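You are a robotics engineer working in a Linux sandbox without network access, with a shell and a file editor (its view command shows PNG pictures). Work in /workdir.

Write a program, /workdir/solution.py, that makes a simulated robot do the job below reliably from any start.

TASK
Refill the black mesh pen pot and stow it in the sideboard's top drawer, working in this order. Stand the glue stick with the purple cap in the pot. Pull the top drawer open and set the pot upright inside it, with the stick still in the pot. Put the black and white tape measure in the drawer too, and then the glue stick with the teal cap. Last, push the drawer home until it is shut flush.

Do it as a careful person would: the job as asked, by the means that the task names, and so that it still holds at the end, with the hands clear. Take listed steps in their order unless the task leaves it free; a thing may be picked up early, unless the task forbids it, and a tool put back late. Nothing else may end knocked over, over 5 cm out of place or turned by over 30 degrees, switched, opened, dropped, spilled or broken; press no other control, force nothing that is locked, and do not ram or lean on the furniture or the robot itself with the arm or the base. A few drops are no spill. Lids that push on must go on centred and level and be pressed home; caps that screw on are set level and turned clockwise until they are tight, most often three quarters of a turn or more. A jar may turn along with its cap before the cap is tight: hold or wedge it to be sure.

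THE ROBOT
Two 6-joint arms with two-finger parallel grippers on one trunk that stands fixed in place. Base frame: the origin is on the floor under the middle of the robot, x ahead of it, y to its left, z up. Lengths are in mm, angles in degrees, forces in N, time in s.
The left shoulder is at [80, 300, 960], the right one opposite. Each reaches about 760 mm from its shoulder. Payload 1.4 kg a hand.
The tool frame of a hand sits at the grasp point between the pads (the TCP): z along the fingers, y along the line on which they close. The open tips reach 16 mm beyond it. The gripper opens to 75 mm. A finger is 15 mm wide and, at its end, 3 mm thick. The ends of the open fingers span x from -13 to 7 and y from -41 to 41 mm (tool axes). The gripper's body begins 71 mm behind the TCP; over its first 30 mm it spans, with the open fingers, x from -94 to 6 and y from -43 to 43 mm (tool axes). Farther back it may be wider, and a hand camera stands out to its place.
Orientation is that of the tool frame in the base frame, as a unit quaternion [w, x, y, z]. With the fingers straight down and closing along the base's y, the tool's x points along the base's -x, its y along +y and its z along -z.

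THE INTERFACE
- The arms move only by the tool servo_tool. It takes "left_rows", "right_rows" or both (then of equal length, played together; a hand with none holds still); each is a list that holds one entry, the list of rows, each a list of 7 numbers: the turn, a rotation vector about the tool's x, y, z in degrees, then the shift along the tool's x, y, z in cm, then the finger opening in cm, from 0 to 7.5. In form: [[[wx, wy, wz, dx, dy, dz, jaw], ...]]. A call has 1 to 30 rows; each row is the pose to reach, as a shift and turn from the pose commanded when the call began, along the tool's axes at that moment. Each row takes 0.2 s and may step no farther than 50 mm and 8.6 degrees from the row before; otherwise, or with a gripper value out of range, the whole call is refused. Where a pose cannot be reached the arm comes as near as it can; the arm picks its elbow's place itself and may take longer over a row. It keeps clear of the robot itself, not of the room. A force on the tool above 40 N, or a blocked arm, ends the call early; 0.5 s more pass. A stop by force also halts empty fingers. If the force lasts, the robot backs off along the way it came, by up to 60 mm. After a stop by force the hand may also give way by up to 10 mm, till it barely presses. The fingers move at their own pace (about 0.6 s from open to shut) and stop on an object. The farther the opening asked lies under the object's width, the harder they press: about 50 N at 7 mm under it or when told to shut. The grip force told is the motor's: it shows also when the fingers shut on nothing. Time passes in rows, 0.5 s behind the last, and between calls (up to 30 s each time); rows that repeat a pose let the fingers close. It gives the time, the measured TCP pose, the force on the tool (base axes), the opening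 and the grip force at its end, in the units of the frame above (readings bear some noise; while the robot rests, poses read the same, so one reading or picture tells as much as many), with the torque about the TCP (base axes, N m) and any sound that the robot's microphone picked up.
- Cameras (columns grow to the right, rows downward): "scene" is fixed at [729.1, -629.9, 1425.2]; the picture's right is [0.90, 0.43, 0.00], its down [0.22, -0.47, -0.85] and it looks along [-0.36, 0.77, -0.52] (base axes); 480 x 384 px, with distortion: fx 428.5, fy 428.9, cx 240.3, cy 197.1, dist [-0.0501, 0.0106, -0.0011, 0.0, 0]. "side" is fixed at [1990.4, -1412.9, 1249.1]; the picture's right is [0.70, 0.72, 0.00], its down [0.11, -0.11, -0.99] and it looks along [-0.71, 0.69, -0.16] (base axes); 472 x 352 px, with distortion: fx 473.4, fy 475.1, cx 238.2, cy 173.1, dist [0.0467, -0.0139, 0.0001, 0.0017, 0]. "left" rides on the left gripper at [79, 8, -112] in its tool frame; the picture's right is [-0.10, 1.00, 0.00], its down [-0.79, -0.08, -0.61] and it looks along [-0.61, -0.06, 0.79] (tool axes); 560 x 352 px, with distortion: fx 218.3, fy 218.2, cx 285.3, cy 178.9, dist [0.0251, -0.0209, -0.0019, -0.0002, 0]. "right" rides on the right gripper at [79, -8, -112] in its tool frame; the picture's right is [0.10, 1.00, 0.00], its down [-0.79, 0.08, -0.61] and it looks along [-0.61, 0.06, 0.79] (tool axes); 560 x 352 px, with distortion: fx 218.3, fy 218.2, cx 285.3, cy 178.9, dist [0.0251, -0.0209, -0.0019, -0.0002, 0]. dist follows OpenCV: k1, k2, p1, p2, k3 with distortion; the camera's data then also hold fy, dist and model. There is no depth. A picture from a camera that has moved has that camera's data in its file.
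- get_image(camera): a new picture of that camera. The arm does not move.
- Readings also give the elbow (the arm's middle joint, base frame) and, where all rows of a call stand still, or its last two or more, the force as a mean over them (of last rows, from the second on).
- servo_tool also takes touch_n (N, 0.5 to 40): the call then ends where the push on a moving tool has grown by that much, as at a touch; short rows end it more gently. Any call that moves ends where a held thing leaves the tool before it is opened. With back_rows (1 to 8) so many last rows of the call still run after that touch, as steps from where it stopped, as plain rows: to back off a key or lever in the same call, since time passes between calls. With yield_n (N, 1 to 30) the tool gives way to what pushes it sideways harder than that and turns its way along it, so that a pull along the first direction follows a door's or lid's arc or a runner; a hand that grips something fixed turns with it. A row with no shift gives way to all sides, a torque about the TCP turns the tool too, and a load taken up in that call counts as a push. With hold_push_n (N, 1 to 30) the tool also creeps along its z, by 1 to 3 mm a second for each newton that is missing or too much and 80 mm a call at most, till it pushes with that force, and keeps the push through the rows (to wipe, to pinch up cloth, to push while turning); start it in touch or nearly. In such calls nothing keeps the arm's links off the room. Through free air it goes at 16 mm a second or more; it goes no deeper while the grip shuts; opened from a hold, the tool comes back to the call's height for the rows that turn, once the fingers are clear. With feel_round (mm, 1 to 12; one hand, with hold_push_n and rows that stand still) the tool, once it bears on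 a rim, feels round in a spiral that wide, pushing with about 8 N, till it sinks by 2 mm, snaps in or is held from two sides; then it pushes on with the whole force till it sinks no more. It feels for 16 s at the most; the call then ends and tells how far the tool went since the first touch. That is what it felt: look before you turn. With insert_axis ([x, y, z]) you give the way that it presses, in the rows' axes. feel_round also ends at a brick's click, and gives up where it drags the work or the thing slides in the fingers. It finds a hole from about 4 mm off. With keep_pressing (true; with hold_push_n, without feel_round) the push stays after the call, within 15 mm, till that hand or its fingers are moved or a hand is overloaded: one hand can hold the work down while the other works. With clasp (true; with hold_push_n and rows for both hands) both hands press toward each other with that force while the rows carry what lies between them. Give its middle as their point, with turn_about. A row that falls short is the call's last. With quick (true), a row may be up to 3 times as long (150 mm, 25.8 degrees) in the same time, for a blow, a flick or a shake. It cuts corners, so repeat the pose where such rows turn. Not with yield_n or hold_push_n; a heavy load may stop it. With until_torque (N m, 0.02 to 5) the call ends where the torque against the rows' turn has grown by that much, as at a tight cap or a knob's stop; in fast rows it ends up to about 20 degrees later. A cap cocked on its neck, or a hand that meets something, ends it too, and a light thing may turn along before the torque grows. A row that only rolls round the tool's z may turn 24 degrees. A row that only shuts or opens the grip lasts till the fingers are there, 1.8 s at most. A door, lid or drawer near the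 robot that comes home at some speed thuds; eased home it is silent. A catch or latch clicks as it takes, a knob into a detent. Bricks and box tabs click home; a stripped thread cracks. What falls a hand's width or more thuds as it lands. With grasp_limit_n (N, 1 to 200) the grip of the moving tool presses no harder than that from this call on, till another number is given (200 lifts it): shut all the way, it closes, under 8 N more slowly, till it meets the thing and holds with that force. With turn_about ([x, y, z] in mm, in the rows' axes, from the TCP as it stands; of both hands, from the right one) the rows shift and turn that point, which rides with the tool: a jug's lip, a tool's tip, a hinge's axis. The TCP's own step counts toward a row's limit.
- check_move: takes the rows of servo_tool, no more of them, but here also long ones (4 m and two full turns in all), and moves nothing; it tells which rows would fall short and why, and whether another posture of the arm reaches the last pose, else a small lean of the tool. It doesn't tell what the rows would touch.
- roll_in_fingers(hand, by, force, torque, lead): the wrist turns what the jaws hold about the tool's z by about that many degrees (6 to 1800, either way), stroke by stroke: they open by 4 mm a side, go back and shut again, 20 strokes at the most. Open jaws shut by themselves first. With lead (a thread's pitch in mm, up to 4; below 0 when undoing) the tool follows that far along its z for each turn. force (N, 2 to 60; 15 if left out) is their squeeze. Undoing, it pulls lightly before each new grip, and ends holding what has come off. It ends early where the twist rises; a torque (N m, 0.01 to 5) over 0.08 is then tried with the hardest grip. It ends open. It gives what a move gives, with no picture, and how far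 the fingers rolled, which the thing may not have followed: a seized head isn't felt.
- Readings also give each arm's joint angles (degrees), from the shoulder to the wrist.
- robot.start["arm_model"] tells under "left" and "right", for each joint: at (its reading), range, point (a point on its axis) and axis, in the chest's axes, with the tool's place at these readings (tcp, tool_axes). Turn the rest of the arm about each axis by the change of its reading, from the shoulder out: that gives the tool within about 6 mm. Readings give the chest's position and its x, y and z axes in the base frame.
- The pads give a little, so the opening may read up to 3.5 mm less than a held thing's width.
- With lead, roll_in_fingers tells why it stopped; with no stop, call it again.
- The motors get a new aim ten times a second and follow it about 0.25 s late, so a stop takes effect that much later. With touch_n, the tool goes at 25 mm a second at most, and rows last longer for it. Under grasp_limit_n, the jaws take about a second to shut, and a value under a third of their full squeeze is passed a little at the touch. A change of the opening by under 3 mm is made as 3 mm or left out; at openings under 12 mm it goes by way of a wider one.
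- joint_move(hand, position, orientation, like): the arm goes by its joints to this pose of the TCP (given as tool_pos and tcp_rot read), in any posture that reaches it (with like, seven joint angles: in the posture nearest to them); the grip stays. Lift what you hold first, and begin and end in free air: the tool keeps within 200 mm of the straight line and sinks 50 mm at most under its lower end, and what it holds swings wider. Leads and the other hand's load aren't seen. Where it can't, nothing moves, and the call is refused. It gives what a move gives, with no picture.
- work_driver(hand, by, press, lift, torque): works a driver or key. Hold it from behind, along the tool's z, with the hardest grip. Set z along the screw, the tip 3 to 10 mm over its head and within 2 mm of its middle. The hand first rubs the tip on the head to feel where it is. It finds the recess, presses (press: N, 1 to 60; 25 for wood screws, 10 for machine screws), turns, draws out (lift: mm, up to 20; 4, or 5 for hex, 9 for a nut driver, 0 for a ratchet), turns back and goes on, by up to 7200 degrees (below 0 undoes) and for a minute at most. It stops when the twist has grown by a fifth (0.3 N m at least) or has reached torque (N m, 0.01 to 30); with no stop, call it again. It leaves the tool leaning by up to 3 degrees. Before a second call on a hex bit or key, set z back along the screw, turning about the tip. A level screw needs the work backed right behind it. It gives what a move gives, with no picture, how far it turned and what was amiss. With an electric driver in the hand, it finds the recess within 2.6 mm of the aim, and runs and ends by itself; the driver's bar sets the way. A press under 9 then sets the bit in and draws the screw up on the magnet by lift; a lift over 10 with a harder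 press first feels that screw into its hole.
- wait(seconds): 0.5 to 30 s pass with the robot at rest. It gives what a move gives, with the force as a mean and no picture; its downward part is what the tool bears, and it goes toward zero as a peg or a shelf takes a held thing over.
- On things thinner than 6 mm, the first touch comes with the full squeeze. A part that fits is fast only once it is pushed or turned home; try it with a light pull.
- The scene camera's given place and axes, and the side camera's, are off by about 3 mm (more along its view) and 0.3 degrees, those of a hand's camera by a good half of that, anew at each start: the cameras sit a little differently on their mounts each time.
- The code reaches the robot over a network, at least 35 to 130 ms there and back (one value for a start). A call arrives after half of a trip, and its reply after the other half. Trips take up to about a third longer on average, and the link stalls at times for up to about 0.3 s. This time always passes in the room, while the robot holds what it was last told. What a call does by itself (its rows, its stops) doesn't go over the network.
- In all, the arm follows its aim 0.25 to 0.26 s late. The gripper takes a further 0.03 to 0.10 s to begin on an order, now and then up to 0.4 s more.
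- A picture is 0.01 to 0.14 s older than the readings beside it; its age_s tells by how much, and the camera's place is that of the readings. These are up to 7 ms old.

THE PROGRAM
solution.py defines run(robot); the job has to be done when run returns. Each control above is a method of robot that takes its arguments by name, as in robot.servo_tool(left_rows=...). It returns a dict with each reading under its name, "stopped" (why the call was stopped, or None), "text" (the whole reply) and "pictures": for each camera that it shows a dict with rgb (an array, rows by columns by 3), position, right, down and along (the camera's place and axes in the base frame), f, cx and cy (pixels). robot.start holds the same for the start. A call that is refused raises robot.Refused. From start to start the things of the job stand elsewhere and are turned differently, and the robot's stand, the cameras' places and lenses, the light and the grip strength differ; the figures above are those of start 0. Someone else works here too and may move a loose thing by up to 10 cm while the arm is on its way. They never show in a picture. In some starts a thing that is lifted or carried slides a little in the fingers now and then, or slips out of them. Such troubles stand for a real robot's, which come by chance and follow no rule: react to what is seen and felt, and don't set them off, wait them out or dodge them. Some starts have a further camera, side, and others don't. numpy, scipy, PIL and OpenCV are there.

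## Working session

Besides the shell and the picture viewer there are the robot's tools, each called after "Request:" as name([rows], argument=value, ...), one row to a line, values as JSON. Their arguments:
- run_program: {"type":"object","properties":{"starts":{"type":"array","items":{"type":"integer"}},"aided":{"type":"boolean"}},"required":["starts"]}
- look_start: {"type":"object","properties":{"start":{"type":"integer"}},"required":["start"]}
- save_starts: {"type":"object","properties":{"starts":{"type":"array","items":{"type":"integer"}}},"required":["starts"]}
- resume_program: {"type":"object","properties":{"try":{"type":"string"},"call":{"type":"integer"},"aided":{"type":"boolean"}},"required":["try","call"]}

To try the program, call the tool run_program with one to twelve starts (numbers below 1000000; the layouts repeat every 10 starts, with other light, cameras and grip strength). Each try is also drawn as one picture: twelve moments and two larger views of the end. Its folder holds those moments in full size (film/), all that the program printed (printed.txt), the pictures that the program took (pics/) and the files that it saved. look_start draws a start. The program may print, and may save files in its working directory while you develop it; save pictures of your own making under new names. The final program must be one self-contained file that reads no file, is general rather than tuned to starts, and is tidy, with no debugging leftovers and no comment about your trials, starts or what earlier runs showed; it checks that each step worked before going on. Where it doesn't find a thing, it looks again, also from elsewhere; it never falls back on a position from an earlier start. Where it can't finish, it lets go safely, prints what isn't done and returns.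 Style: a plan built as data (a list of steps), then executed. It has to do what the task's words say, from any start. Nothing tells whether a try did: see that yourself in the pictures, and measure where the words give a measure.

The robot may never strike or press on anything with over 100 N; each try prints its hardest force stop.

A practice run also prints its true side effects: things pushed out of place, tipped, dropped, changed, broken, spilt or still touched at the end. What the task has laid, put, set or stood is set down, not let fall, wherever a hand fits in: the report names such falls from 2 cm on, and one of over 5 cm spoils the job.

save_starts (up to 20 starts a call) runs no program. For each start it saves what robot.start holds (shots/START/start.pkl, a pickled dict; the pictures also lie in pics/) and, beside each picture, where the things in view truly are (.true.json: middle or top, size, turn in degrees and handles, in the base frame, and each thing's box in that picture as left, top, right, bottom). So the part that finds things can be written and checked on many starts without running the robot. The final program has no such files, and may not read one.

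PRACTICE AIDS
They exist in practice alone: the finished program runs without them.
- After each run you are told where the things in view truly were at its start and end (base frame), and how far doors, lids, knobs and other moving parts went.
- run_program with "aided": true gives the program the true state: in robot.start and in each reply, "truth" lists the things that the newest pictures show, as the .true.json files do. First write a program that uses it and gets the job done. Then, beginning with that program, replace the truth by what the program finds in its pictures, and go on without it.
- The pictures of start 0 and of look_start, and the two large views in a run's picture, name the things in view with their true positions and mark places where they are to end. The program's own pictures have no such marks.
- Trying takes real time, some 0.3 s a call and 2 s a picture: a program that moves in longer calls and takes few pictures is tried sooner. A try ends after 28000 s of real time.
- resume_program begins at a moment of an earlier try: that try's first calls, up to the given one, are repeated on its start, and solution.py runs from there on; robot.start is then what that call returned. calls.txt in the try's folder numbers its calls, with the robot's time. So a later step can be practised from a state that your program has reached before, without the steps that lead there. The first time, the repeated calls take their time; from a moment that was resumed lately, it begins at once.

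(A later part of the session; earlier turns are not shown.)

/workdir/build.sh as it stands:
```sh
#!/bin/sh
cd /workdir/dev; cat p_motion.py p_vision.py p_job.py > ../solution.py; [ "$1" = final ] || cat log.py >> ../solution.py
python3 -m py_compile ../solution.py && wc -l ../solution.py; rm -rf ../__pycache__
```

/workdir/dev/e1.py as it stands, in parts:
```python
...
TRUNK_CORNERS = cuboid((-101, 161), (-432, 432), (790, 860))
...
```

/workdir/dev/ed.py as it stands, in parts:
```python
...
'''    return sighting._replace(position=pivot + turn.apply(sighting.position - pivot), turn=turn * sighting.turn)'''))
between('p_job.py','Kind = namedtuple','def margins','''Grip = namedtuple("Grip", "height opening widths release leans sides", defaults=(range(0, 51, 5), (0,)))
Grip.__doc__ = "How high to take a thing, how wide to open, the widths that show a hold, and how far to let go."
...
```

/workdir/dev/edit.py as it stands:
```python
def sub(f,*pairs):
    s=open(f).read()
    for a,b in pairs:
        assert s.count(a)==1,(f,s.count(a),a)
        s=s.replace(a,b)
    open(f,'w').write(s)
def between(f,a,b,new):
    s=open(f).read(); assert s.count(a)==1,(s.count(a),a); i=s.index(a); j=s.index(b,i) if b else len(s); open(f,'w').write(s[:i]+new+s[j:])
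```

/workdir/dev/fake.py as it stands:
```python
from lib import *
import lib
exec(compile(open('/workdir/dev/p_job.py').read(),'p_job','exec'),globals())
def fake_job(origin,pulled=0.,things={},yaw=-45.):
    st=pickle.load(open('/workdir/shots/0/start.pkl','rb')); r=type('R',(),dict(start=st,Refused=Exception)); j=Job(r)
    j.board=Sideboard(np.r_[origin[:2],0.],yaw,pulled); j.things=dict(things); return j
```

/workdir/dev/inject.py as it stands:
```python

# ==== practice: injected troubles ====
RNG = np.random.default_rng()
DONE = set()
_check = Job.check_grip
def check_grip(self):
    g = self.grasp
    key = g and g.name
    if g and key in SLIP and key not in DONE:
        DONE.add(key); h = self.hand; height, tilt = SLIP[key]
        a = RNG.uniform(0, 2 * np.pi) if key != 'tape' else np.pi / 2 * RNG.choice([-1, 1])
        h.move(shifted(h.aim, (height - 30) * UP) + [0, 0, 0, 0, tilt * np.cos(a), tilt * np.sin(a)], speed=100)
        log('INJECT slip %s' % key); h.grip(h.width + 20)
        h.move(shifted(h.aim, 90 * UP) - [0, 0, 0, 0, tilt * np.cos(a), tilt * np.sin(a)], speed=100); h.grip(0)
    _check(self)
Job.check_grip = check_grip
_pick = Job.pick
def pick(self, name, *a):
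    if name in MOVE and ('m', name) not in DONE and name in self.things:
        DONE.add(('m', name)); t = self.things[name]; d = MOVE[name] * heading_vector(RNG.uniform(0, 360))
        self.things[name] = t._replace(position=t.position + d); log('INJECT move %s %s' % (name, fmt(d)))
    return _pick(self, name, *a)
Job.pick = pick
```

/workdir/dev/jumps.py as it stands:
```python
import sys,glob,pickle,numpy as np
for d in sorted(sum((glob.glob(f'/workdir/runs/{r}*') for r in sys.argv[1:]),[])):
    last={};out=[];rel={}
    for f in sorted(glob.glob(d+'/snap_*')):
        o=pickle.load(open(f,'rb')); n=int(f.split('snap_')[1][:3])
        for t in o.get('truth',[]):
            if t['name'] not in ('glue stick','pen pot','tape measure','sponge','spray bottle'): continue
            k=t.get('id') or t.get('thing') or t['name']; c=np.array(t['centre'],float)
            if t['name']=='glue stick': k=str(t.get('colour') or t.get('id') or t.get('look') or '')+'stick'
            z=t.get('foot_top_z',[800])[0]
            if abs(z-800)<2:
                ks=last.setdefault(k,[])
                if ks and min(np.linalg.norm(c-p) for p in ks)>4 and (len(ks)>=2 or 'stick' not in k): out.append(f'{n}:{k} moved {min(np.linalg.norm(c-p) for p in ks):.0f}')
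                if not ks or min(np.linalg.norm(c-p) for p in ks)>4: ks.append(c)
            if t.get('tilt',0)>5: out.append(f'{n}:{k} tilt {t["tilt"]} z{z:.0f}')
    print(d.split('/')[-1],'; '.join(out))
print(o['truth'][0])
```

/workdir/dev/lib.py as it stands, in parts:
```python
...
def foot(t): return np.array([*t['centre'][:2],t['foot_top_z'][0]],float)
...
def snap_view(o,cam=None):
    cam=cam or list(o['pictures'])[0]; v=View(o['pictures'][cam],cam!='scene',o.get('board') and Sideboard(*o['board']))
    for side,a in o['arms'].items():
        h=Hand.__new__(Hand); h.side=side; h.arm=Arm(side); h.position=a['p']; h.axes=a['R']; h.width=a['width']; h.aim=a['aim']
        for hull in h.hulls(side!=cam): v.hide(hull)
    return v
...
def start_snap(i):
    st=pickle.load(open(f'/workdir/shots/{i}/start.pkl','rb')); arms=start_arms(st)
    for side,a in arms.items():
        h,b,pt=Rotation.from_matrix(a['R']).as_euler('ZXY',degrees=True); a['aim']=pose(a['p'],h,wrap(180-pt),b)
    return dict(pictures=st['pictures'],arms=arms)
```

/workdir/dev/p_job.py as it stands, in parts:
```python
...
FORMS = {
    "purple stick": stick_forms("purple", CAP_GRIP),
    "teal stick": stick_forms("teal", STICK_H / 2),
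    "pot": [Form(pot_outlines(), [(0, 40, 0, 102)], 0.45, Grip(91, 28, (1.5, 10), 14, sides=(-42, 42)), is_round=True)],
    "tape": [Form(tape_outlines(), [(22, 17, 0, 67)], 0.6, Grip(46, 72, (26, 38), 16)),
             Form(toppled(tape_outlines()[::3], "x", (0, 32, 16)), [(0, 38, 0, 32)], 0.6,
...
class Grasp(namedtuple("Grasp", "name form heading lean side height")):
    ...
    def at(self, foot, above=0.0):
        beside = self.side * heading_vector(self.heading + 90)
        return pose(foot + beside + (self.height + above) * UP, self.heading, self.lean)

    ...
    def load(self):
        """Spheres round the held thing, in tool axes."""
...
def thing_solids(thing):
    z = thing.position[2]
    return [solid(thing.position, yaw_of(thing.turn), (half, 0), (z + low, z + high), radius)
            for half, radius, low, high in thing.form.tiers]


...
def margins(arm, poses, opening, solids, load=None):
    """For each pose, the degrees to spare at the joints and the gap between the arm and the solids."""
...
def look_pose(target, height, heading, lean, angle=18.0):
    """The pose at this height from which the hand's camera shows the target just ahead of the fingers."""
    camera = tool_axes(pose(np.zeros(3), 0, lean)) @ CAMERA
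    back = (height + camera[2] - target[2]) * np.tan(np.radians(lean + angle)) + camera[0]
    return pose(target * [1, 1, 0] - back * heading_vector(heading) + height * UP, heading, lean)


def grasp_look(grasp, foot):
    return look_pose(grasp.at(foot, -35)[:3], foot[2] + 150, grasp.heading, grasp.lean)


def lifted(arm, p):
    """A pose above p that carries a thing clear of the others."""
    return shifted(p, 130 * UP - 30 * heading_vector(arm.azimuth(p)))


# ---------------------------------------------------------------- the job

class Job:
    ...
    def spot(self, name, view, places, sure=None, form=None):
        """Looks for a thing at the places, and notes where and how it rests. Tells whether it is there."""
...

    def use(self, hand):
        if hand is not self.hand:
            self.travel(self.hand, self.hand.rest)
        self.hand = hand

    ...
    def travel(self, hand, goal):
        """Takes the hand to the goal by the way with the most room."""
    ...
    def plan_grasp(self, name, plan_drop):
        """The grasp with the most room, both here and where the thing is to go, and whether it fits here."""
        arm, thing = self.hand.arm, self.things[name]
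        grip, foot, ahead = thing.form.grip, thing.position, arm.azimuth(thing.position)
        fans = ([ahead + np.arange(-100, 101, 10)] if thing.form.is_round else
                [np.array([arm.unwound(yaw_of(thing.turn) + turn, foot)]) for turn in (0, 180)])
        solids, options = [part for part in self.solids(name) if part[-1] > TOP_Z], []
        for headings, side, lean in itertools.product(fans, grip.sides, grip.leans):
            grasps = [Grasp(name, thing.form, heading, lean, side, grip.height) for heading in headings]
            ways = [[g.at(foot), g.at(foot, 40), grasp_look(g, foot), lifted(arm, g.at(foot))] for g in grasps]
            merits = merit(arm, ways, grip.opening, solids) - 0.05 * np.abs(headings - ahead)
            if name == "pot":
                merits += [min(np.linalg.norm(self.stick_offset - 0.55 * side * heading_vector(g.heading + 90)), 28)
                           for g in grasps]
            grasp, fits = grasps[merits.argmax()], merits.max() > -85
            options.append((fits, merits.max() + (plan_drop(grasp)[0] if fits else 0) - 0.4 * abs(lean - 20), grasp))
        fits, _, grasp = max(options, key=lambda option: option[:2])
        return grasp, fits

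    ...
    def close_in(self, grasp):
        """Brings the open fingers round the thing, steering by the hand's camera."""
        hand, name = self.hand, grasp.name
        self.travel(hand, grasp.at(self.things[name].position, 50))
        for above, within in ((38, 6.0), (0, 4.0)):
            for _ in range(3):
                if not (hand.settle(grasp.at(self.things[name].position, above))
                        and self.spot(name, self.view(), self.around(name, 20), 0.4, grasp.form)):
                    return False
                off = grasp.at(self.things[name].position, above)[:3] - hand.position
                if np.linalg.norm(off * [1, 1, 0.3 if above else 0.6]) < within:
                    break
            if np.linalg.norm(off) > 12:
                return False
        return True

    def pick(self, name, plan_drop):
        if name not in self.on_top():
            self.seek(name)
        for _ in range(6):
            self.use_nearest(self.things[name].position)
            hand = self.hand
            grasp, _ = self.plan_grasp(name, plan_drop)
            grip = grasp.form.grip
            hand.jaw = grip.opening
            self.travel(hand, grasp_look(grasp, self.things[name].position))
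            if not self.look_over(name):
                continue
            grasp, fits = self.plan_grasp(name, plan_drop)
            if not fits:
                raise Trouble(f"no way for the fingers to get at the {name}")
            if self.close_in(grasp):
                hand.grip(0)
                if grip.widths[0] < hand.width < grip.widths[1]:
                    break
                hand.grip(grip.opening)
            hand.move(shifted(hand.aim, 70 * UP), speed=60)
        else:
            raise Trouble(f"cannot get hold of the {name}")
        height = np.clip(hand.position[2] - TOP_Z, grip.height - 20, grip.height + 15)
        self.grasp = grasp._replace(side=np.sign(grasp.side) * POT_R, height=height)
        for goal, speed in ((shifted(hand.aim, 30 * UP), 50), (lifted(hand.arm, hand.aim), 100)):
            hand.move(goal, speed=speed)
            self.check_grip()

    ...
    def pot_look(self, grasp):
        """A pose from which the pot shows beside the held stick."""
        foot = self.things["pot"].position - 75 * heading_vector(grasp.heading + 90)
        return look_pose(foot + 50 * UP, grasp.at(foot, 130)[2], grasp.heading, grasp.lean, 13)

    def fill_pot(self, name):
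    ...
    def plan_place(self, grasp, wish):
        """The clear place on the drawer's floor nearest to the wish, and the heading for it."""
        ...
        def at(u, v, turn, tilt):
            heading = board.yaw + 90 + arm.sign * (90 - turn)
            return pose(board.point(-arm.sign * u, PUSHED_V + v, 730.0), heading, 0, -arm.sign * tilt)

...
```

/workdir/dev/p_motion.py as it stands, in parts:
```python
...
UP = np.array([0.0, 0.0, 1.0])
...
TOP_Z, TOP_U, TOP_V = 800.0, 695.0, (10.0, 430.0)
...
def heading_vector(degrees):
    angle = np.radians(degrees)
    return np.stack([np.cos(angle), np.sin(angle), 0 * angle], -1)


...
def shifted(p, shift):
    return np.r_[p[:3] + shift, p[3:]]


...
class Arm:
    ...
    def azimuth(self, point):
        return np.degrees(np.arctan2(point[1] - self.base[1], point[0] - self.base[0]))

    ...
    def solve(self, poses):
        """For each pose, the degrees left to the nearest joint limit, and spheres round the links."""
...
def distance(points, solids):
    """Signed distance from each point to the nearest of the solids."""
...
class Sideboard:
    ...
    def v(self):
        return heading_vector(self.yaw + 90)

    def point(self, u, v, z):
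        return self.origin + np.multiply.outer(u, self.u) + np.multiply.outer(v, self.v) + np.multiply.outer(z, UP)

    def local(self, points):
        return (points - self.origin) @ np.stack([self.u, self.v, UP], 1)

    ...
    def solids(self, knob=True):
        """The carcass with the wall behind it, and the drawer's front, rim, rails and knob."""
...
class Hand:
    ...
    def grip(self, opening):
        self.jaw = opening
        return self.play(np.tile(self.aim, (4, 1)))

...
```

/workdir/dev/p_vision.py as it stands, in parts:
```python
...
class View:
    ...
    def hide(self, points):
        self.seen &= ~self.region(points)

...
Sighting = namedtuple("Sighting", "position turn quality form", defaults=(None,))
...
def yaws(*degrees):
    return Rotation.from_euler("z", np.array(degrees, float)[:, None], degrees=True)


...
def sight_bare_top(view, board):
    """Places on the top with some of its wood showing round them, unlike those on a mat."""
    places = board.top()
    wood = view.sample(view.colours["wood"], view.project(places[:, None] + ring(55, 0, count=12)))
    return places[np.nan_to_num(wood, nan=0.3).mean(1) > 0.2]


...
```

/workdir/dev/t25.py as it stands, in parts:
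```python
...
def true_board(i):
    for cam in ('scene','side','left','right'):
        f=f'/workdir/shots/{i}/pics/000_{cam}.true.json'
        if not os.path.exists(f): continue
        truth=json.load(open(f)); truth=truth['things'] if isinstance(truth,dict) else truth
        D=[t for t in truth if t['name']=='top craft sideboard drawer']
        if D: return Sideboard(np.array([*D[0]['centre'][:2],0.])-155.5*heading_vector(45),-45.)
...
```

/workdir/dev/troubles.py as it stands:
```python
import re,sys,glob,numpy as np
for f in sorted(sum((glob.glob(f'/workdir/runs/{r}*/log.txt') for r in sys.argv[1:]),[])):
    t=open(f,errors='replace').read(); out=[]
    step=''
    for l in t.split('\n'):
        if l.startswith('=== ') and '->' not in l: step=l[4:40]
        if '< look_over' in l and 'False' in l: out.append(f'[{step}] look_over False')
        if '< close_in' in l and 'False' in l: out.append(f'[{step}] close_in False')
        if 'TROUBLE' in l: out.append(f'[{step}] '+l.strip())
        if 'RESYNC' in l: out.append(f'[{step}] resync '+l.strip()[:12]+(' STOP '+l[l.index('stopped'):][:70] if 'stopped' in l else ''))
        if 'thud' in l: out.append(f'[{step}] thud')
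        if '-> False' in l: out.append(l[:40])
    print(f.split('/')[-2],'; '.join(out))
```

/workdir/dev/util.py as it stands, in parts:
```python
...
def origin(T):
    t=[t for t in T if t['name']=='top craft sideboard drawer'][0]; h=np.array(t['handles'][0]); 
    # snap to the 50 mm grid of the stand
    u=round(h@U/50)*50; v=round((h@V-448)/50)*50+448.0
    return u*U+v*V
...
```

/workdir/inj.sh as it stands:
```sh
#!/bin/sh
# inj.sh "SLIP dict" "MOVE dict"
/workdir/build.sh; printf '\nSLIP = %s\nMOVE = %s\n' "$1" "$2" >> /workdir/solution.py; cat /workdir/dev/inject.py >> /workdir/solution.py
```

Request:
run_program(starts=[276,226,259,219,220,236,266,250], aided=true)

```text
start 276: the program ran to its end; ended at 323 s after 186 calls; force stops 0; side effects: none; picture: runs/026_start276/film.png
truly, at the start (base frame, mm): glue stick middle [418.0, 499.0, 848.0], turned 66.0 degrees; pen pot middle [469.0, 291.0, 849.0], turned -142.0 degrees; top craft sideboard drawer middle [604.0, 250.0, 630.0], slid to 0.0 (shut 0.0, open 308.0); tape measure middle [210.0, 543.0, 833.0], turned -162.0 degrees; glue stick middle [377.0, 573.0, 848.0], turned -82.0 degrees; sponge middle [375.0, 403.0, 816.0]; spray bottle trigger middle [533.0, 613.0, 1025.0], turned to -0.0 degrees (shut 0.0, open 20.0); spray bottle middle [559.0, 587.0, 935.0], turned -45.0 degrees
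truly, at the end (base frame, mm): glue stick middle [669.0, 190.0, 628.0], turned 55.0 degrees; pen pot middle [676.0, 184.0, 624.0], turned 175.0 degrees; top craft sideboard drawer middle [604.0, 250.0, 630.0], slid to -0.0 (shut 0.0, open 308.0); tape measure middle [595.0, 253.0, 609.0], turned 134.0 degrees; glue stick middle [540.0, 275.0, 624.0], turned -139.0 degrees; sponge middle [375.0, 403.0, 816.0]; spray bottle trigger middle [533.0, 613.0, 1025.0], turned to -0.0 degrees (shut 0.0, open 20.0); spray bottle middle [559.0, 587.0, 935.0], turned -45.0 degrees; plywood gift tag middle [643.0, 460.0, 801.0], turned -49.0 degrees
truly, parts that move: top craft sideboard drawer slides from 0 (shut) to 308 (open) mm: 0 at the start, 0 to 231.2 on the way, -0 at the end; spray bottle trigger turns from 0 (shut) to 20 (open) degrees: -0 at the start, -0 to -0 on the way, -0 at the end; glue gun trigger slides from 0 (shut) to 10 (open) mm: -0 at the start, -0 to -0 on the way, -0 at the end; glue gun switch slides from 0 (shut) to 10 (open) mm: 0 at the start, 0 to 0 on the way, 0 at the end; hot glue stick slides from 0 (shut) to 29 (open) mm: 0 at the start, 0 to 0 on the way, 0 at the end; craft scale tare button slides from 0 (shut) to 2 (open) mm: -0 at the start, -0 to -0 on the way, -0 at the end; middle craft sideboard drawer slides from 0 (shut) to 308 (open) mm: 0 at the start, 0 to 0 on the way, 0 at the end; left craft sideboard door turns from 0 (shut) to 108 (open) degrees: 0 at the start, 0 to 0 on the way, 0 at the end

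start 226: the program ran to its end; ended at 318 s after 178 calls; force stops 0; side effects: none; picture: runs/026_start226/film.png
truly, at the start (base frame, mm): glue stick middle [418.0, 499.0, 848.0], turned 66.0 degrees; pen pot middle [469.0, 291.0, 849.0], turned -142.0 degrees; top craft sideboard drawer middle [604.0, 250.0, 630.0], slid to 0.0 (shut 0.0, open 308.0); tape measure middle [210.0, 543.0, 833.0], turned -162.0 degrees; glue stick middle [377.0, 573.0, 848.0], turned -82.0 degrees; sponge middle [375.0, 403.0, 816.0]; spray bottle trigger middle [533.0, 613.0, 1025.0], turned to -0.0 degrees (shut 0.0, open 20.0); spray bottle middle [559.0, 587.0, 935.0], turned -45.0 degrees
truly, at the end (base frame, mm): glue stick middle [675.0, 189.0, 628.0], turned 4.0 degrees; pen pot middle [679.0, 186.0, 624.0], turned 130.0 degrees; top craft sideboard drawer middle [604.0, 250.0, 630.0], slid to -0.0 (shut 0.0, open 308.0); tape measure middle [590.0, 256.0, 609.0], turned 134.0 degrees; glue stick middle [531.0, 264.0, 624.0], turned -141.0 degrees; sponge middle [375.0, 403.0, 816.0]; spray bottle trigger middle [533.0, 613.0, 1025.0], turned to -0.0 degrees (shut 0.0, open 20.0); spray bottle middle [559.0, 587.0, 935.0], turned -45.0 degrees; plywood gift tag middle [643.0, 460.0, 801.0], turned -49.0 degrees
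truly, parts that move: top craft sideboard drawer slides from 0 (shut) to 308 (open) mm: 0 at the start, 0 to 230.4 on the way, -0 at the end; spray bottle trigger turns from 0 (shut) to 20 (open) degrees: -0 at the start, -0 to -0 on the way, -0 at the end; glue gun trigger slides from 0 (shut) to 10 (open) mm: -0 at the start, -0 to -0 on the way, -0 at the end; glue gun switch slides from 0 (shut) to 10 (open) mm: 0 at the start, 0 to 0 on the way, 0 at the end; hot glue stick slides from 0 (shut) to 29 (open) mm: 0 at the start, 0 to 0 on the way, 0 at the end; craft scale tare button slides from 0 (shut) to 2 (open) mm: -0 at the start, -0 to -0 on the way, -0 at the end; middle craft sideboard drawer slides from 0 (shut) to 308 (open) mm: 0 at the start, 0 to 0 on the way, 0 at the end; left craft sideboard door turns from 0 (shut) to 108 (open) degrees: 0 at the start, 0 to 0 on the way, 0 at the end

start 259: the program ran to its end; ended at 326 s after 187 calls; force stops 0; side effects: none; picture: runs/026_start259/film.png
truly, at the start (base frame, mm): glue stick middle [440.0, 457.0, 848.0], turned -62.0 degrees; pen pot middle [563.0, 206.0, 849.0], turned 41.0 degrees; top craft sideboard drawer middle [675.0, 180.0, 630.0], slid to 0.0 (shut 0.0, open 308.0); tape measure middle [277.0, 507.0, 833.0], turned 55.0 degrees; glue stick middle [366.0, 469.0, 848.0], turned -103.0 degrees; sponge middle [445.0, 332.0, 816.0]; spray bottle trigger middle [603.0, 542.0, 1025.0], turned to -0.0 degrees (shut 0.0, open 20.0)
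truly, at the end (base frame, mm): glue stick middle [748.0, 117.0, 628.0], turned -120.0 degrees; pen pot middle [743.0, 113.0, 624.0], turned -2.0 degrees; top craft sideboard drawer middle [675.0, 180.0, 630.0], slid to -0.0 (shut 0.0, open 308.0); tape measure middle [684.0, 203.0, 609.0], turned -64.0 degrees; glue stick middle [608.0, 208.0, 624.0], turned -155.0 degrees; sponge middle [445.0, 332.0, 816.0]; spray bottle trigger middle [603.0, 542.0, 1025.0], turned to -0.0 degrees (shut 0.0, open 20.0); spray bottle middle [629.0, 516.0, 935.0], turned -45.0 degrees
truly, parts that move: top craft sideboard drawer slides from 0 (shut) to 308 (open) mm: 0 at the start, 0 to 264.3 on the way, -0 at the end; spray bottle trigger turns from 0 (shut) to 20 (open) degrees: -0 at the start, -0 to -0 on the way, -0 at the end; glue gun trigger slides from 0 (shut) to 10 (open) mm: -0 at the start, -0 to -0 on the way, -0 at the end; hot glue stick slides from 0 (shut) to 29 (open) mm: 0 at the start, 0 to 0 on the way, 0 at the end; glue gun switch slides from 0 (shut) to 10 (open) mm: 0 at the start, 0 to 0 on the way, 0 at the end; middle craft sideboard drawer slides from 0 (shut) to 308 (open) mm: 0 at the start, 0 to 0 on the way, 0 at the end; craft scale tare button slides from 0 (shut) to 2 (open) mm: -0 at the start, -0 to -0 on the way, -0 at the end; left craft sideboard door turns from 0 (shut) to 108 (open) degrees: 0 at the start, 0 to 0 on the way, 0 at the end

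start 219: the program ran to its end; ended at 334 s after 175 calls; force stops 0; side effects: none; picture: runs/026_start219/film.png
truly, at the start (base frame, mm): glue stick middle [440.0, 457.0, 848.0], turned -62.0 degrees; pen pot middle [563.0, 206.0, 849.0], turned 41.0 degrees; top craft sideboard drawer middle [675.0, 180.0, 630.0], slid to 0.0 (shut 0.0, open 308.0); tape measure middle [277.0, 507.0, 833.0], turned 55.0 degrees; glue stick middle [366.0, 469.0, 848.0], turned -103.0 degrees; sponge middle [445.0, 332.0, 816.0]; spray bottle trigger middle [603.0, 542.0, 1025.0], turned to -0.0 degrees (shut 0.0, open 20.0); spray bottle middle [629.0, 516.0, 935.0], turned -45.0 degrees
truly, at the end (base frame, mm): glue stick middle [726.0, 114.0, 628.0], turned -161.0 degrees; pen pot middle [725.0, 112.0, 624.0], turned -26.0 degrees; top craft sideboard drawer middle [675.0, 180.0, 630.0], slid to -0.0 (shut 0.0, open 308.0); tape measure middle [672.0, 211.0, 609.0], turned -63.0 degrees; glue stick middle [609.0, 187.0, 624.0], turned -158.0 degrees; sponge middle [445.0, 332.0, 816.0]; spray bottle trigger middle [603.0, 542.0, 1025.0], turned to -0.0 degrees (shut 0.0, open 20.0); spray bottle middle [629.0, 516.0, 935.0], turned -45.0 degrees
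truly, parts that move: top craft sideboard drawer slides from 0 (shut) to 308 (open) mm: 0 at the start, 0 to 264.6 on the way, -0 at the end; spray bottle trigger turns from 0 (shut) to 20 (open) degrees: -0 at the start, -0 to -0 on the way, -0 at the end; glue gun trigger slides from 0 (shut) to 10 (open) mm: -0 at the start, -0 to -0 on the way, -0 at the end; hot glue stick slides from 0 (shut) to 29 (open) mm: 0 at the start, 0 to 0 on the way, 0 at the end; glue gun switch slides from 0 (shut) to 10 (open) mm: 0 at the start, 0 to 0 on the way, 0 at the end; middle craft sideboard drawer slides from 0 (shut) to 308 (open) mm: 0 at the start, 0 to 0 on the way, 0 at the end; craft scale tare button slides from 0 (shut) to 2 (open) mm: -0 at the start, -0 to -0 on the way, -0 at the end; left craft sideboard door turns from 0 (shut) to 108 (open) degrees: 0 at the start, 0 to 0 on the way, 0 at the end

start 220: the program ran to its end; ended at 324 s after 181 calls; force stops 0; side effects: none; picture: runs/026_start220/film.png
truly, at the start (base frame, mm): glue stick middle [565.0, 477.0, 848.0], turned -44.0 degrees; pen pot middle [601.0, 255.0, 849.0], turned 120.0 degrees; top craft sideboard drawer middle [675.0, 180.0, 630.0], slid to 0.0 (shut 0.0, open 308.0); tape measure middle [322.0, 447.0, 833.0], turned -5.0 degrees; glue stick middle [466.0, 487.0, 848.0], turned 131.0 degrees; sponge middle [445.0, 332.0, 816.0]; spray bottle trigger middle [603.0, 542.0, 1025.0], turned to -0.0 degrees (shut 0.0, open 20.0); spray bottle middle [629.0, 516.0, 935.0], turned -45.0 degrees
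truly, at the end (base frame, mm): glue stick middle [752.0, 125.0, 628.0], turned -145.0 degrees; pen pot middle [744.0, 118.0, 624.0], turned 62.0 degrees; top craft sideboard drawer middle [675.0, 180.0, 630.0], slid to -0.0 (shut 0.0, open 308.0); tape measure middle [682.0, 200.0, 609.0], turned -63.0 degrees; glue stick middle [618.0, 199.0, 624.0], turned 83.0 degrees; sponge middle [445.0, 332.0, 816.0]; spray bottle trigger middle [603.0, 542.0, 1025.0], turned to -0.0 degrees (shut 0.0, open 20.0); spray bottle middle [629.0, 516.0, 935.0], turned -45.0 degrees
truly, parts that move: top craft sideboard drawer slides from 0 (shut) to 308 (open) mm: 0 at the start, 0 to 254.8 on the way, -0 at the end; spray bottle trigger turns from 0 (shut) to 20 (open) degrees: -0 at the start, -0 to -0 on the way, -0 at the end; glue gun trigger slides from 0 (shut) to 10 (open) mm: -0 at the start, -0 to -0 on the way, -0 at the end; hot glue stick slides from 0 (shut) to 29 (open) mm: 0 at the start, 0 to 0 on the way, 0 at the end; glue gun switch slides from 0 (shut) to 10 (open) mm: 0 at the start, 0 to 0 on the way, 0 at the end; middle craft sideboard drawer slides from 0 (shut) to 308 (open) mm: 0 at the start, 0 to 0 on the way, 0 at the end; craft scale tare button slides from 0 (shut) to 2 (open) mm: -0 at the start, -0 to -0 on the way, -0 at the end; left craft sideboard door turns from 0 (shut) to 108 (open) degrees: 0 at the start, 0 to 0 on the way, 0 at the end

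start 236: the program ran to its end; ended at 327 s after 179 calls; force stops 0; side effects: none; picture: runs/026_start236/film.png
truly, at the start (base frame, mm): glue stick middle [418.0, 499.0, 848.0], turned 66.0 degrees; pen pot middle [469.0, 291.0, 849.0], turned -142.0 degrees; top craft sideboard drawer middle [604.0, 250.0, 630.0], slid to 0.0 (shut 0.0, open 308.0); tape measure middle [210.0, 543.0, 833.0], turned -162.0 degrees; glue stick middle [377.0, 573.0, 848.0], turned -82.0 degrees; sponge middle [375.0, 403.0, 816.0]; spray bottle trigger middle [533.0, 613.0, 1025.0], turned to -0.0 degrees (shut 0.0, open 20.0); spray bottle middle [559.0, 587.0, 935.0], turned -45.0 degrees
truly, at the end (base frame, mm): glue stick middle [654.0, 176.0, 628.0], turned 54.0 degrees; pen pot middle [659.0, 171.0, 624.0], turned -178.0 degrees; top craft sideboard drawer middle [604.0, 250.0, 630.0], slid to -0.0 (shut 0.0, open 308.0); tape measure middle [606.0, 257.0, 609.0], turned 117.0 degrees; glue stick middle [544.0, 257.0, 624.0], turned -177.0 degrees; sponge middle [375.0, 403.0, 816.0]; spray bottle trigger middle [533.0, 613.0, 1025.0], turned to -0.0 degrees (shut 0.0, open 20.0); spray bottle middle [559.0, 587.0, 935.0], turned -45.0 degrees; plywood gift tag middle [643.0, 460.0, 801.0], turned -49.0 degrees; hot glue stick middle [635.0, 256.0, 818.0], slid to 0.0 (shut 0.0, open 29.0)
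truly, parts that move: top craft sideboard drawer slides from 0 (shut) to 308 (open) mm: 0 at the start, 0 to 247.3 on the way, -0 at the end; spray bottle trigger turns from 0 (shut) to 20 (open) degrees: -0 at the start, -0 to -0 on the way, -0 at the end; glue gun trigger slides from 0 (shut) to 10 (open) mm: -0 at the start, -0 to -0 on the way, -0 at the end; glue gun switch slides from 0 (shut) to 10 (open) mm: 0 at the start, 0 to 0 on the way, 0 at the end; hot glue stick slides from 0 (shut) to 29 (open) mm: 0 at the start, 0 to 0 on the way, 0 at the end; middle craft sideboard drawer slides from 0 (shut) to 308 (open) mm: 0 at the start, 0 to 0 on the way, 0 at the end; left craft sideboard door turns from 0 (shut) to 108 (open) degrees: 0 at the start, 0 to 0 on the way, 0 at the end

start 266: the program ran to its end; ended at 322 s after 179 calls; force stops 0; side effects: none; picture: runs/026_start266/film.png
truly, at the start (base frame, mm): glue stick middle [418.0, 499.0, 848.0], turned 66.0 degrees; pen pot middle [469.0, 291.0, 849.0], turned -142.0 degrees; top craft sideboard drawer middle [604.0, 250.0, 630.0], slid to 0.0 (shut 0.0, open 308.0); tape measure middle [210.0, 543.0, 833.0], turned -162.0 degrees; glue stick middle [377.0, 573.0, 848.0], turned -82.0 degrees; sponge middle [375.0, 403.0, 816.0]; spray bottle trigger middle [533.0, 613.0, 1025.0], turned to -0.0 degrees (shut 0.0, open 20.0); spray bottle middle [559.0, 587.0, 935.0], turned -45.0 degrees
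truly, at the end (base frame, mm): glue stick middle [656.0, 177.0, 628.0], turned 26.0 degrees; pen pot middle [661.0, 169.0, 624.0], turned 168.0 degrees; top craft sideboard drawer middle [604.0, 250.0, 630.0], slid to -0.0 (shut 0.0, open 308.0); tape measure middle [605.0, 256.0, 609.0], turned 118.0 degrees; glue stick middle [544.0, 255.0, 624.0], turned -158.0 degrees; sponge middle [375.0, 403.0, 816.0]; spray bottle trigger middle [533.0, 613.0, 1025.0], turned to -0.0 degrees (shut 0.0, open 20.0); spray bottle middle [559.0, 587.0, 935.0], turned -45.0 degrees
truly, parts that move: top craft sideboard drawer slides from 0 (shut) to 308 (open) mm: 0 at the start, 0 to 241.4 on the way, -0 at the end; spray bottle trigger turns from 0 (shut) to 20 (open) degrees: -0 at the start, -0 to -0 on the way, -0 at the end; glue gun trigger slides from 0 (shut) to 10 (open) mm: -0 at the start, -0 to -0 on the way, -0 at the end; glue gun switch slides from 0 (shut) to 10 (open) mm: 0 at the start, 0 to 0 on the way, 0 at the end; hot glue stick slides from 0 (shut) to 29 (open) mm: 0 at the start, 0 to 0 on the way, 0 at the end; craft scale tare button slides from 0 (shut) to 2 (open) mm: -0 at the start, -0 to -0 on the way, -0 at the end; middle craft sideboard drawer slides from 0 (shut) to 308 (open) mm: 0 at the start, 0 to 0 on the way, 0 at the end; right craft sideboard door turns from 0 (shut) to 108 (open) degrees: 0 at the start, 0 to 0 on the way, 0 at the end

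start 250: the program ran to its end; ended at 320 s after 177 calls; force stops 0; side effects: none; picture: runs/026_start250/film.png
truly, at the start (base frame, mm): glue stick middle [565.0, 477.0, 848.0], turned -44.0 degrees; pen pot middle [601.0, 255.0, 849.0], turned 120.0 degrees; top craft sideboard drawer middle [675.0, 180.0, 630.0], slid to 0.0 (shut 0.0, open 308.0); tape measure middle [322.0, 447.0, 833.0], turned -5.0 degrees; glue stick middle [466.0, 487.0, 848.0], turned 131.0 degrees; sponge middle [445.0, 332.0, 816.0]; spray bottle middle [629.0, 516.0, 935.0], turned -45.0 degrees; hot glue stick middle [706.0, 185.0, 818.0], slid to 0.0 (shut 0.0, open 29.0); plywood gift tag middle [714.0, 389.0, 801.0], turned -49.0 degrees; spray bottle trigger middle [603.0, 542.0, 1025.0], turned to -0.0 degrees (shut 0.0, open 20.0); glue gun switch middle [729.0, 159.0, 838.0], slid to 0.0 (shut 0.0, open 10.0); cordless glue gun middle [733.0, 101.0, 818.0], turned -45.0 degrees; glue gun trigger middle [722.0, 114.0, 818.0], slid to -0.0 (shut 0.0, open 10.0); silicone glue mat middle [728.0, 106.0, 801.0], turned -135.0 degrees; plywood gift tag middle [806.0, 297.0, 801.0], turned -135.0 degrees
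truly, at the end (base frame, mm): glue stick middle [755.0, 124.0, 628.0], turned -151.0 degrees; pen pot middle [748.0, 117.0, 624.0], turned 57.0 degrees; top craft sideboard drawer middle [675.0, 180.0, 630.0], slid to -0.0 (shut 0.0, open 308.0); tape measure middle [684.0, 200.0, 609.0], turned -64.0 degrees; glue stick middle [621.0, 197.0, 624.0], turned 82.0 degrees; sponge middle [445.0, 332.0, 816.0]; spray bottle trigger middle [603.0, 542.0, 1025.0], turned to -0.0 degrees (shut 0.0, open 20.0); spray bottle middle [629.0, 516.0, 935.0], turned -45.0 degrees
truly, parts that move: top craft sideboard drawer slides from 0 (shut) to 308 (open) mm: 0 at the start, 0 to 259.9 on the way, -0 at the end; hot glue stick slides from 0 (shut) to 29 (open) mm: 0 at the start, 0 to 0 on the way, 0 at the end; spray bottle trigger turns from 0 (shut) to 20 (open) degrees: -0 at the start, -0 to -0 on the way, -0 at the end; glue gun switch slides from 0 (shut) to 10 (open) mm: 0 at the start, 0 to 0 on the way, 0 at the end; glue gun trigger slides from 0 (shut) to 10 (open) mm: -0 at the start, -0 to -0 on the way, -0 at the end; middle craft sideboard drawer slides from 0 (shut) to 308 (open) mm: 0 at the start, 0 to 0 on the way, 0 at the end; craft scale tare button slides from 0 (shut) to 2 (open) mm: -0 at the start, -0 to -0 on the way, -0 at the end; left craft sideboard door turns from 0 (shut) to 108 (open) degrees: 0 at the start, 0 to 0 on the way, 0 at the end
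```

```bash
cd /workdir/dev && python3 troubles.py 026; cat ../runs/026_*/printed.txt; for d in ../runs/026_*; do echo $d; grep -a -E "^knob|find_sideboard ->|spot \((bottle|sponge)|drawer_open ->" $d/log.txt | grep -a -v "^knob" | sed -e 's/,\.,\[[^]]*\])//' -e 's/ raw.*//' | cut -c1-120;  grep -a -m1 -E "^knob" $d/log.txt | cut -c1-70; done; python3 jumps.py 026
```

```text
026_start219 
026_start220 
026_start226 
026_start236 
026_start250 
026_start259 
026_start266 
026_start276 
../runs/026_start219
=== find_sideboard -> None board ([561.4 68.3 0.0],-44.9,0.0)
 < spot (bottle True S([624.9 526.5 799.8] yaw-46 tilt0 q0.57)
 < spot (sponge True S([438.9 339.3 799.9] yaw135 tilt0 q0.96)
=== drawer_open -> True board ([560.6 67.6 0.0],-44.9,261.6)
knob S([572.5 79.5 649.2] yaw-43 tilt2 q0.75) raw S([572.5 79.5 649.2]
../runs/026_start220
=== find_sideboard -> None board ([557.0 73.1 0.0],-45.9,0.0)
 < spot (bottle True S([637.5 505.5 799.8] yaw-40 tilt0 q0.56)
 < spot (sponge True S([453.5 330.2 800.1] yaw135 tilt0 q1.00)
=== drawer_open -> True board ([557.7 73.8 0.0],-45.9,253.5)
knob S([570.6 86.3 668.9] yaw-45 tilt1 q0.85) raw S([570.6 86.3 668.9]
../runs/026_start226
=== find_sideboard -> None board ([500.2 156.5 0.0],-44.5,0.0)
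 < spot (bottle True S([571.3 593.3 799.6] yaw-51 tilt0 q0.59)
 < spot (sponge True S([383.6 407.7 800.1] yaw136 tilt0 q0.92)
=== drawer_open -> True board ([485.5 141.5 0.0],-44.5,224.9)
knob S([496.4 152.6 661.1] yaw-44 tilt1 q0.78) raw S([496.4 152.6 661.
../runs/026_start236
=== find_sideboard -> None board ([490.4 143.1 0.0],-44.9,0.0)
 < spot (bottle True S([559.6 590.3 800.1] yaw-47 tilt0 q0.44)
 < spot (sponge True S([374.7 401.7 800.2] yaw135 tilt0 q0.97)
=== drawer_open -> True board ([486.9 139.5 0.0],-44.9,243.9)
knob S([498.5 151.2 653.9] yaw-44 tilt1 q0.80) raw S([498.5 151.2 653.
../runs/026_start250
=== find_sideboard -> None board ([551.9 68.3 0.0],-45.0,0.0)
 < spot (bottle True S([626.7 514.9 799.6] yaw-42 tilt0 q0.55)
 < spot (sponge True S([441.4 335.2 800.2] yaw135 tilt0 q1.00)
=== drawer_open -> True board ([559.7 76.1 0.0],-45.0,261.2)
knob S([569.7 86.1 668.8] yaw-45 tilt1 q0.87) raw S([569.7 86.1 668.8]
../runs/026_start259
=== find_sideboard -> None board ([551.5 59.4 0.0],-45.1,0.0)
 < spot (bottle True S([628.3 509.7 799.7] yaw-42 tilt0 q0.54)
 < spot (sponge True S([442.8 327.5 800.5] yaw136 tilt0 q1.00)
=== drawer_open -> True board ([560.7 68.5 0.0],-45.1,247.3)
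knob S([569.4 77.1 648.8] yaw-43 tilt2 q0.68) raw S([569.4 77.1 648.8]
../runs/026_start266
=== find_sideboard -> None board ([495.2 150.3 0.0],-45.3,0.0)
 < spot (bottle True S([554.4 608.9 799.7] yaw-43 tilt0 q0.58)
 < spot (sponge True S([369.2 420.0 800.0] yaw136 tilt0 q0.99)
=== drawer_open -> True board ([487.3 142.5 0.0],-45.3,238.9)
knob S([497.1 152.2 657.5] yaw-44 tilt1 q0.77) raw S([497.1 152.2 657.
../runs/026_start276
=== find_sideboard -> None board ([494.6 154.8 0.0],-46.1,0.0)
 < spot (bottle True S([554.8 588.2 799.3] yaw-49 tilt0 q0.55)
 < spot (sponge True S([369.5 407.2 800.2] yaw135 tilt0 q1.00)
=== drawer_open -> True board ([485.3 145.7 0.0],-46.1,229.7)
knob S([502.9 163.2 655.3] yaw-48 tilt3 q0.59) raw S([502.9 163.2 655.
026_start219 
026_start220 
026_start226 
026_start236 
026_start250 
026_start259 
026_start266 
026_start276 
{'name': 'glue stick', 'centre': [669.0, 190.0, 628.0], 'size': [25.0, 24.0, 97.0], 'yaw': 55.0, 'tilt': 0, 'foot_top_z': [579.0, 676.0]}
```

```bash
cd /workdir/dev && cat > t23.py <<'EOF'
from t25 import *
from multiprocessing import Pool
NAMES={'pot':'pen pot','tape':'tape measure','purple stick':'glue stick','teal stick':'glue stick'}
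def one(i):
    o=start_snap(i); truth=json.load(open(f'/workdir/shots/{i}/pics/000_scene.true.json'))
    truth=truth['things'] if isinstance(truth,dict) else truth
    b=true_board(i); o['board']=(b.origin,b.yaw,0.); v=snap_view(o,'scene'); v.hide(TRUNK_CORNERS); j=fake_job(b.origin,yaw=b.yaw); out=[]
    places=sight_bare_top(v,b); Q={}
    for name in ("bottle","sponge","pot", "purple stick", "teal stick", "tape"):
        if not j.spot(name,v,places): out.append(name+' none'); continue
        T=[foot(t) for t in truth if t['name']==NAMES[name]] if name in NAMES else [b.point(-270.,361. if name=='bottle' else 101.,800.)]
        e=min([np.linalg.norm(t-j.things[name].position) for t in T],default=-1); q=Q[name]=j.things[name].quality
        if e>28 or e<0: out.append('%s WRONG err %.0f q %.2f at %s'%(name,e,q,b.local(j.things[name].position)[:2]))
    return i,out,Q
R=Pool(2).map(one,[i for i in sorted(map(int,os.listdir('/workdir/shots'))) if int(sys.argv[1])<=i<int(sys.argv[2])])
for i,out,Q in R:
    if out: print(i,'; '.join(out))
for n in R[1][2]: print(n,np.round(np.sort([Q[n] for _,_,Q in R if n in Q])[:6]*100))
EOF
export OMP_NUM_THREADS=1 OPENBLAS_NUM_THREADS=1; time python3 t23.py 0 300
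```

```text
0 teal stick none; tape none
6 bottle none; sponge none; teal stick none
200 teal stick none; tape none
226 bottle none; sponge none; purple stick none; teal stick none
250 teal stick none; tape none
270 teal stick none; tape none
276 bottle none; sponge none; pot none
bottle [37. 37. 38. 38. 38. 40.]
sponge [61. 64. 65. 67. 68. 70.]
pot [47. 58. 63. 66. 69. 69.]
purple stick [61. 61. 66. 73. 74. 74.]
teal stick [60. 61. 68. 69. 70. 72.]
tape [72. 74. 78. 80. 80. 81.]
real	3m59.752s
user	7m5.692s
sys	0m38.303s
```

```bash
cd /workdir/dev && cat > t31.py <<'EOF'
from t25 import *
for i in range(240,250):
    i=i if i!=241 else 221
    b=true_board(i); T={}
    for cam in ('scene','side'):
        truth=json.load(open(f'/workdir/shots/{i}/pics/000_{cam}.true.json')); truth=truth['things'] if isinstance(truth,dict) else truth
        L=[(t['name'][:4],*np.round(b.local(np.array(t['centre'],float))[:2]).astype(int).tolist()) for t in truth if t['name'] in('glue stick','pen pot','tape measure')]
        if len(L)>len(T): T=L
    print(i,np.round(b.origin[:2]),T)
EOF
python3 t31.py
```

```text
240 [565.  70.] [('glue', -288, 288), ('pen ', -105, 156), ('tape', -438, 95), ('glue', -365, 225)]
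221 [529. 105.] [('glue', -133, 228), ('pen ', -158, 102), ('tape', -444, 139), ('glue', -403, 232)]
242 [494. 140.] [('glue', -117, 202), ('pen ', -110, 97), ('tape', -356, 169), ('glue', -420, 205)]
243 [565.  70.] [('glue', -268, 184), ('pen ', -128, 73), ('tape', -524, 108), ('glue', -354, 251)]
244 [565.  70.] [('glue', -180, 280), ('pen ', -92, 44), ('tape', -426, 154), ('glue', -272, 210)]
245 [529. 105.] [('glue', -257, 190), ('pen ', -100, 97), ('tape', -392, 204), ('glue', -191, 185)]
246 [494. 140.] [('glue', -308, 200), ('pen ', -124, 89), ('tape', -486, 84), ('glue', -389, 223)]
247 [565. 140.] [('glue', -276, 223), ('pen ', -156, 208), ('tape', -479, 67), ('glue', -402, 184)]
248 [529. 105.] [('glue', -195, 83), ('pen ', -75, 93), ('tape', -523, 100), ('glue', -378, 143)]
249 [565.  70.] [('glue', -362, 185), ('pen ', -98, 95), ('tape', -513, 105), ('glue', -423, 141)]
```

```bash
cd /workdir/dev && cat > t32.py <<'EOF'
from fake import *
from multiprocessing import Pool
RANGE={'pot':((-180,-60),(44,220)),'purple stick':((-380,-100),(70,300)),'tape':((-540,-340),(55,220)),'teal stick':((-440,-170),(120,270))}
RAD={'pot':42,'purple stick':14,'teal stick':14,'tape':38}
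def layout(seed,move):
    r=np.random.default_rng(seed); org=[(565,70),(529,105),(494,140),(565,140),(600,105),(529,175)][r.integers(6)]
    j=fake_job(np.array(org,float)); b=j.board
    j.things['bottle']=Sighting(b.point(-270.,361.,800.),yaws(-45)[0],1,FORMS['bottle'][0]); j.things['sponge']=Sighting(b.point(-270.,101.,800.),yaws(-45)[0],1,FORMS['sponge'][0])
    moved=list(RANGE)[r.integers(4)] if move else None
    for n,(U,V) in RANGE.items():
        while True:
            p=b.point(r.uniform(*U),r.uniform(*V),800.)
            if n==moved: p=p+r.uniform(30,100)*heading_vector(r.uniform(0,360))
            if not 10+RAD[n]<b.local(p)[1]<400: continue
            if distance(p+12*UP,sum((thing_solids(t) for t in j.things.values()),[]))>RAD[n]+(12 if n==moved else 25): break
        j.things[n]=Sighting(p,yaws(r.uniform(0,360))[0],1,FORMS[n][0])
    j.home=j.things['purple stick'].position
    return j,org,moved
def one(a):
    j,org,moved=layout(*a); b=j.board; out=[]
    for n,wish in (('purple stick',None),('pot',(100,135)),('tape',(10,180)),('teal stick',(-40,125))):
        f=j.things[n].position; j.hand=min(j.hands,key=lambda h:np.linalg.norm(f-h.arm.base)); arm=j.hand.arm
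        drop=j.plan_insertion if wish is None else (lambda g:j.plan_place(g,wish))
        g,fits=j.plan_grasp(n,drop); sol=[p for p in j.solids(n) if p[-1]>TOP_Z]
        sp,gap=margins(arm,np.array([g.at(f),g.at(f,40),grasp_look(g,f),lifted(arm,g.at(f))]),g.form.grip.opening,sol)
        d=drop(g)[0]
        if not fits or gap.min()<6 or sp.min()<3 or d<0: out.append('%s%s %s at %s fits %d gap %s spare %s drop %.0f lean %d'%(j.hand.side[0],'*'*(n==moved),n,b.local(f)[:2].round(),fits,gap.round(),sp.round(),d,g.lean))
        del j.things[n]; b.pulled=245.
    return a,org,out
if __name__=='__main__':
    for move in (0,1):
        R=Pool(2).map(one,[(s+1000*move,move) for s in range(int(sys.argv[1]))]); print('move',move,sum(bool(r[2]) for r in R),'of',len(R))
        for a,org,out in R:
            if out: print(a[0],org,' | '.join(out))
EOF
export OMP_NUM_THREADS=1 OPENBLAS_NUM_THREADS=1; time python3 t32.py 60
```

```text
move 0 4 of 60
10 (600, 105) l tape at [-349.  191.] fits 0 gap [33. 35. 53. 86.] spare [23. 15. -1. -0.] drop 61 lean 0
29 (529, 175) l tape at [-416.  217.] fits 0 gap [ 71.  71.  52. 110.] spare [24. 16. -1.  1.] drop 78 lean 15
43 (565, 140) l tape at [-450.  213.] fits 0 gap [ 33.  45. 120.  90.] spare [27. 19.  1.  3.] drop 78 lean 20
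46 (565, 140) l tape at [-390.  200.] fits 1 gap [  1.   3. 122.  70.] spare [56. 56. 34. 55.] drop 80 lean 50
move 1 3 of 60
1010 (600, 105) l purple stick at [-265.  200.] fits 1 gap [ 42.  69.  77. 141.] spare [69. 73. 45. 64.] drop -172 lean 50 | l* pot at [-18. 189.] fits 0 gap [ 94. 124. 115. 195.] spare [22. 12. 64. -3.] drop 79 lean 50
1012 (600, 105) l tape at [-400.  176.] fits 1 gap [-10.  -2.  64.  74.] spare [46. 38. 26. 22.] drop 78 lean 20
1043 (600, 105) l tape at [-393.   89.] fits 1 gap [-3. 10. 54. 79.] spare [31. 30. 12. 12.] drop 78 lean 20
real	3m5.323s
user	5m30.305s
sys	0m9.918s
```

```bash
cd /workdir/dev && cat > e1.py <<'EOF'
from edit import *
between('p_job.py','def grasp_look(grasp, foot):','# ---------------------------------------------------------------- the job','''def within_reach(arm, p):
    """The pose, drawn back toward the shoulder as far as the joints need it."""
    poses = p - np.outer((0, 25, 50, 75), np.r_[heading_vector(arm.azimuth(p)), 0, 0, 0])
    return poses[np.minimum(arm.solve(poses)[0], 6).argmax()]


def grasp_look(arm, grasp, foot):
    return within_reach(arm, look_pose(grasp.at(foot, -35)[:3], foot[2] + 150, grasp.heading, grasp.lean))


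def lifted(arm, p):
    """A pose above p that carries a thing clear of the others."""
    return within_reach(arm, shifted(p, 130 * UP - 30 * heading_vector(arm.azimuth(p))))


''')
sub('p_job.py',
('grasp_look(g, foot), lifted','grasp_look(arm, g, foot), lifted'),
('grasp_look(grasp, self.things[name].position))','grasp_look(hand.arm, grasp, self.things[name].position))'),
('''        solids, options = [part for part in self.solids(name) if part[-1] > TOP_Z], []
''','''        solids, options = self.neighbours(name), []
'''),
('''    def use(self, hand):
''','''    def neighbours(self, name):
        return [part for part in self.solids(name) if part[-1] > TOP_Z]

    def use(self, hand):
'''),
('''        hand, name = self.hand, grasp.name
        self.travel(hand, grasp.at(self.things[name].position, 50))
''','''        hand, name, grip = self.hand, grasp.name, grasp.form.grip
        gap = margins(hand.arm, grasp.at(self.things[name].position), grip.opening, self.neighbours(name))[1]
        hand.jaw = min(max(grip.opening - 2 * (12 - gap), grip.widths[1] + 12), grip.opening)
        self.travel(hand, grasp.at(self.things[name].position, 50))
'''),
('''            if self.close_in(grasp):
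                hand.grip(0)
                if grip.widths[0] < hand.width < grip.widths[1]:
                    break
                hand.grip(grip.opening)
''','''            if self.close_in(grasp):
                opening = hand.jaw
                hand.grip(0)
                if grip.widths[0] < hand.width < grip.widths[1]:
                    break
                hand.grip(opening)
'''),
('''        return look_pose(foot + 50 * UP, grasp.at(foot, 130)[2], grasp.heading, grasp.lean, 13)
''','''        look = look_pose(foot + 50 * UP, grasp.at(foot, 130)[2], grasp.heading, grasp.lean, 13)
        return within_reach(self.hand.arm, look)
'''))
sub('t32.py',('grasp_look(g,f)','grasp_look(arm,g,f)'),('g.form.grip.opening,sol)','min(g.form.grip.opening,g.form.grip.widths[1]+12),sol)'))
EOF
python3 e1.py; export OMP_NUM_THREADS=1 OPENBLAS_NUM_THREADS=1; time python3 t32.py 100
```

```text
move 0 1 of 100
10 (600, 105) l purple stick at [-187.  264.] fits 1 gap [ 4. 31. 34. 99.] spare [23. 11. 48. 19.] drop 77 lean 40
move 1 5 of 100
1010 (600, 105) l purple stick at [-265.  200.] fits 1 gap [ 42.  69.  81. 144.] spare [69. 73. 45. 64.] drop -172 lean 50
1012 (600, 105) l tape at [-400.  176.] fits 1 gap [ 0.  8. 67. 79.] spare [46. 38. 26. 22.] drop 78 lean 20
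1043 (600, 105) l tape at [-393.   89.] fits 1 gap [ 2. 19. 59. 85.] spare [31. 30. 12. 12.] drop 78 lean 20
1065 (529, 175) l tape at [-431.  187.] fits 1 gap [-2.  7. 38. 69.] spare [36. 28. 16. 12.] drop 78 lean 10
1096 (565, 140) l tape at [-387.   82.] fits 1 gap [-12.  -3.  37.  63.] spare [49. 41. 28. 22.] drop 78 lean 10
real	8m5.831s
user	15m12.009s
sys	0m22.442s
```

```bash
cd /workdir && ./inj.sh "{'tape':(70,20),'teal stick':(70,20)}" "{}"
```

```text
1427 ../solution.py
```

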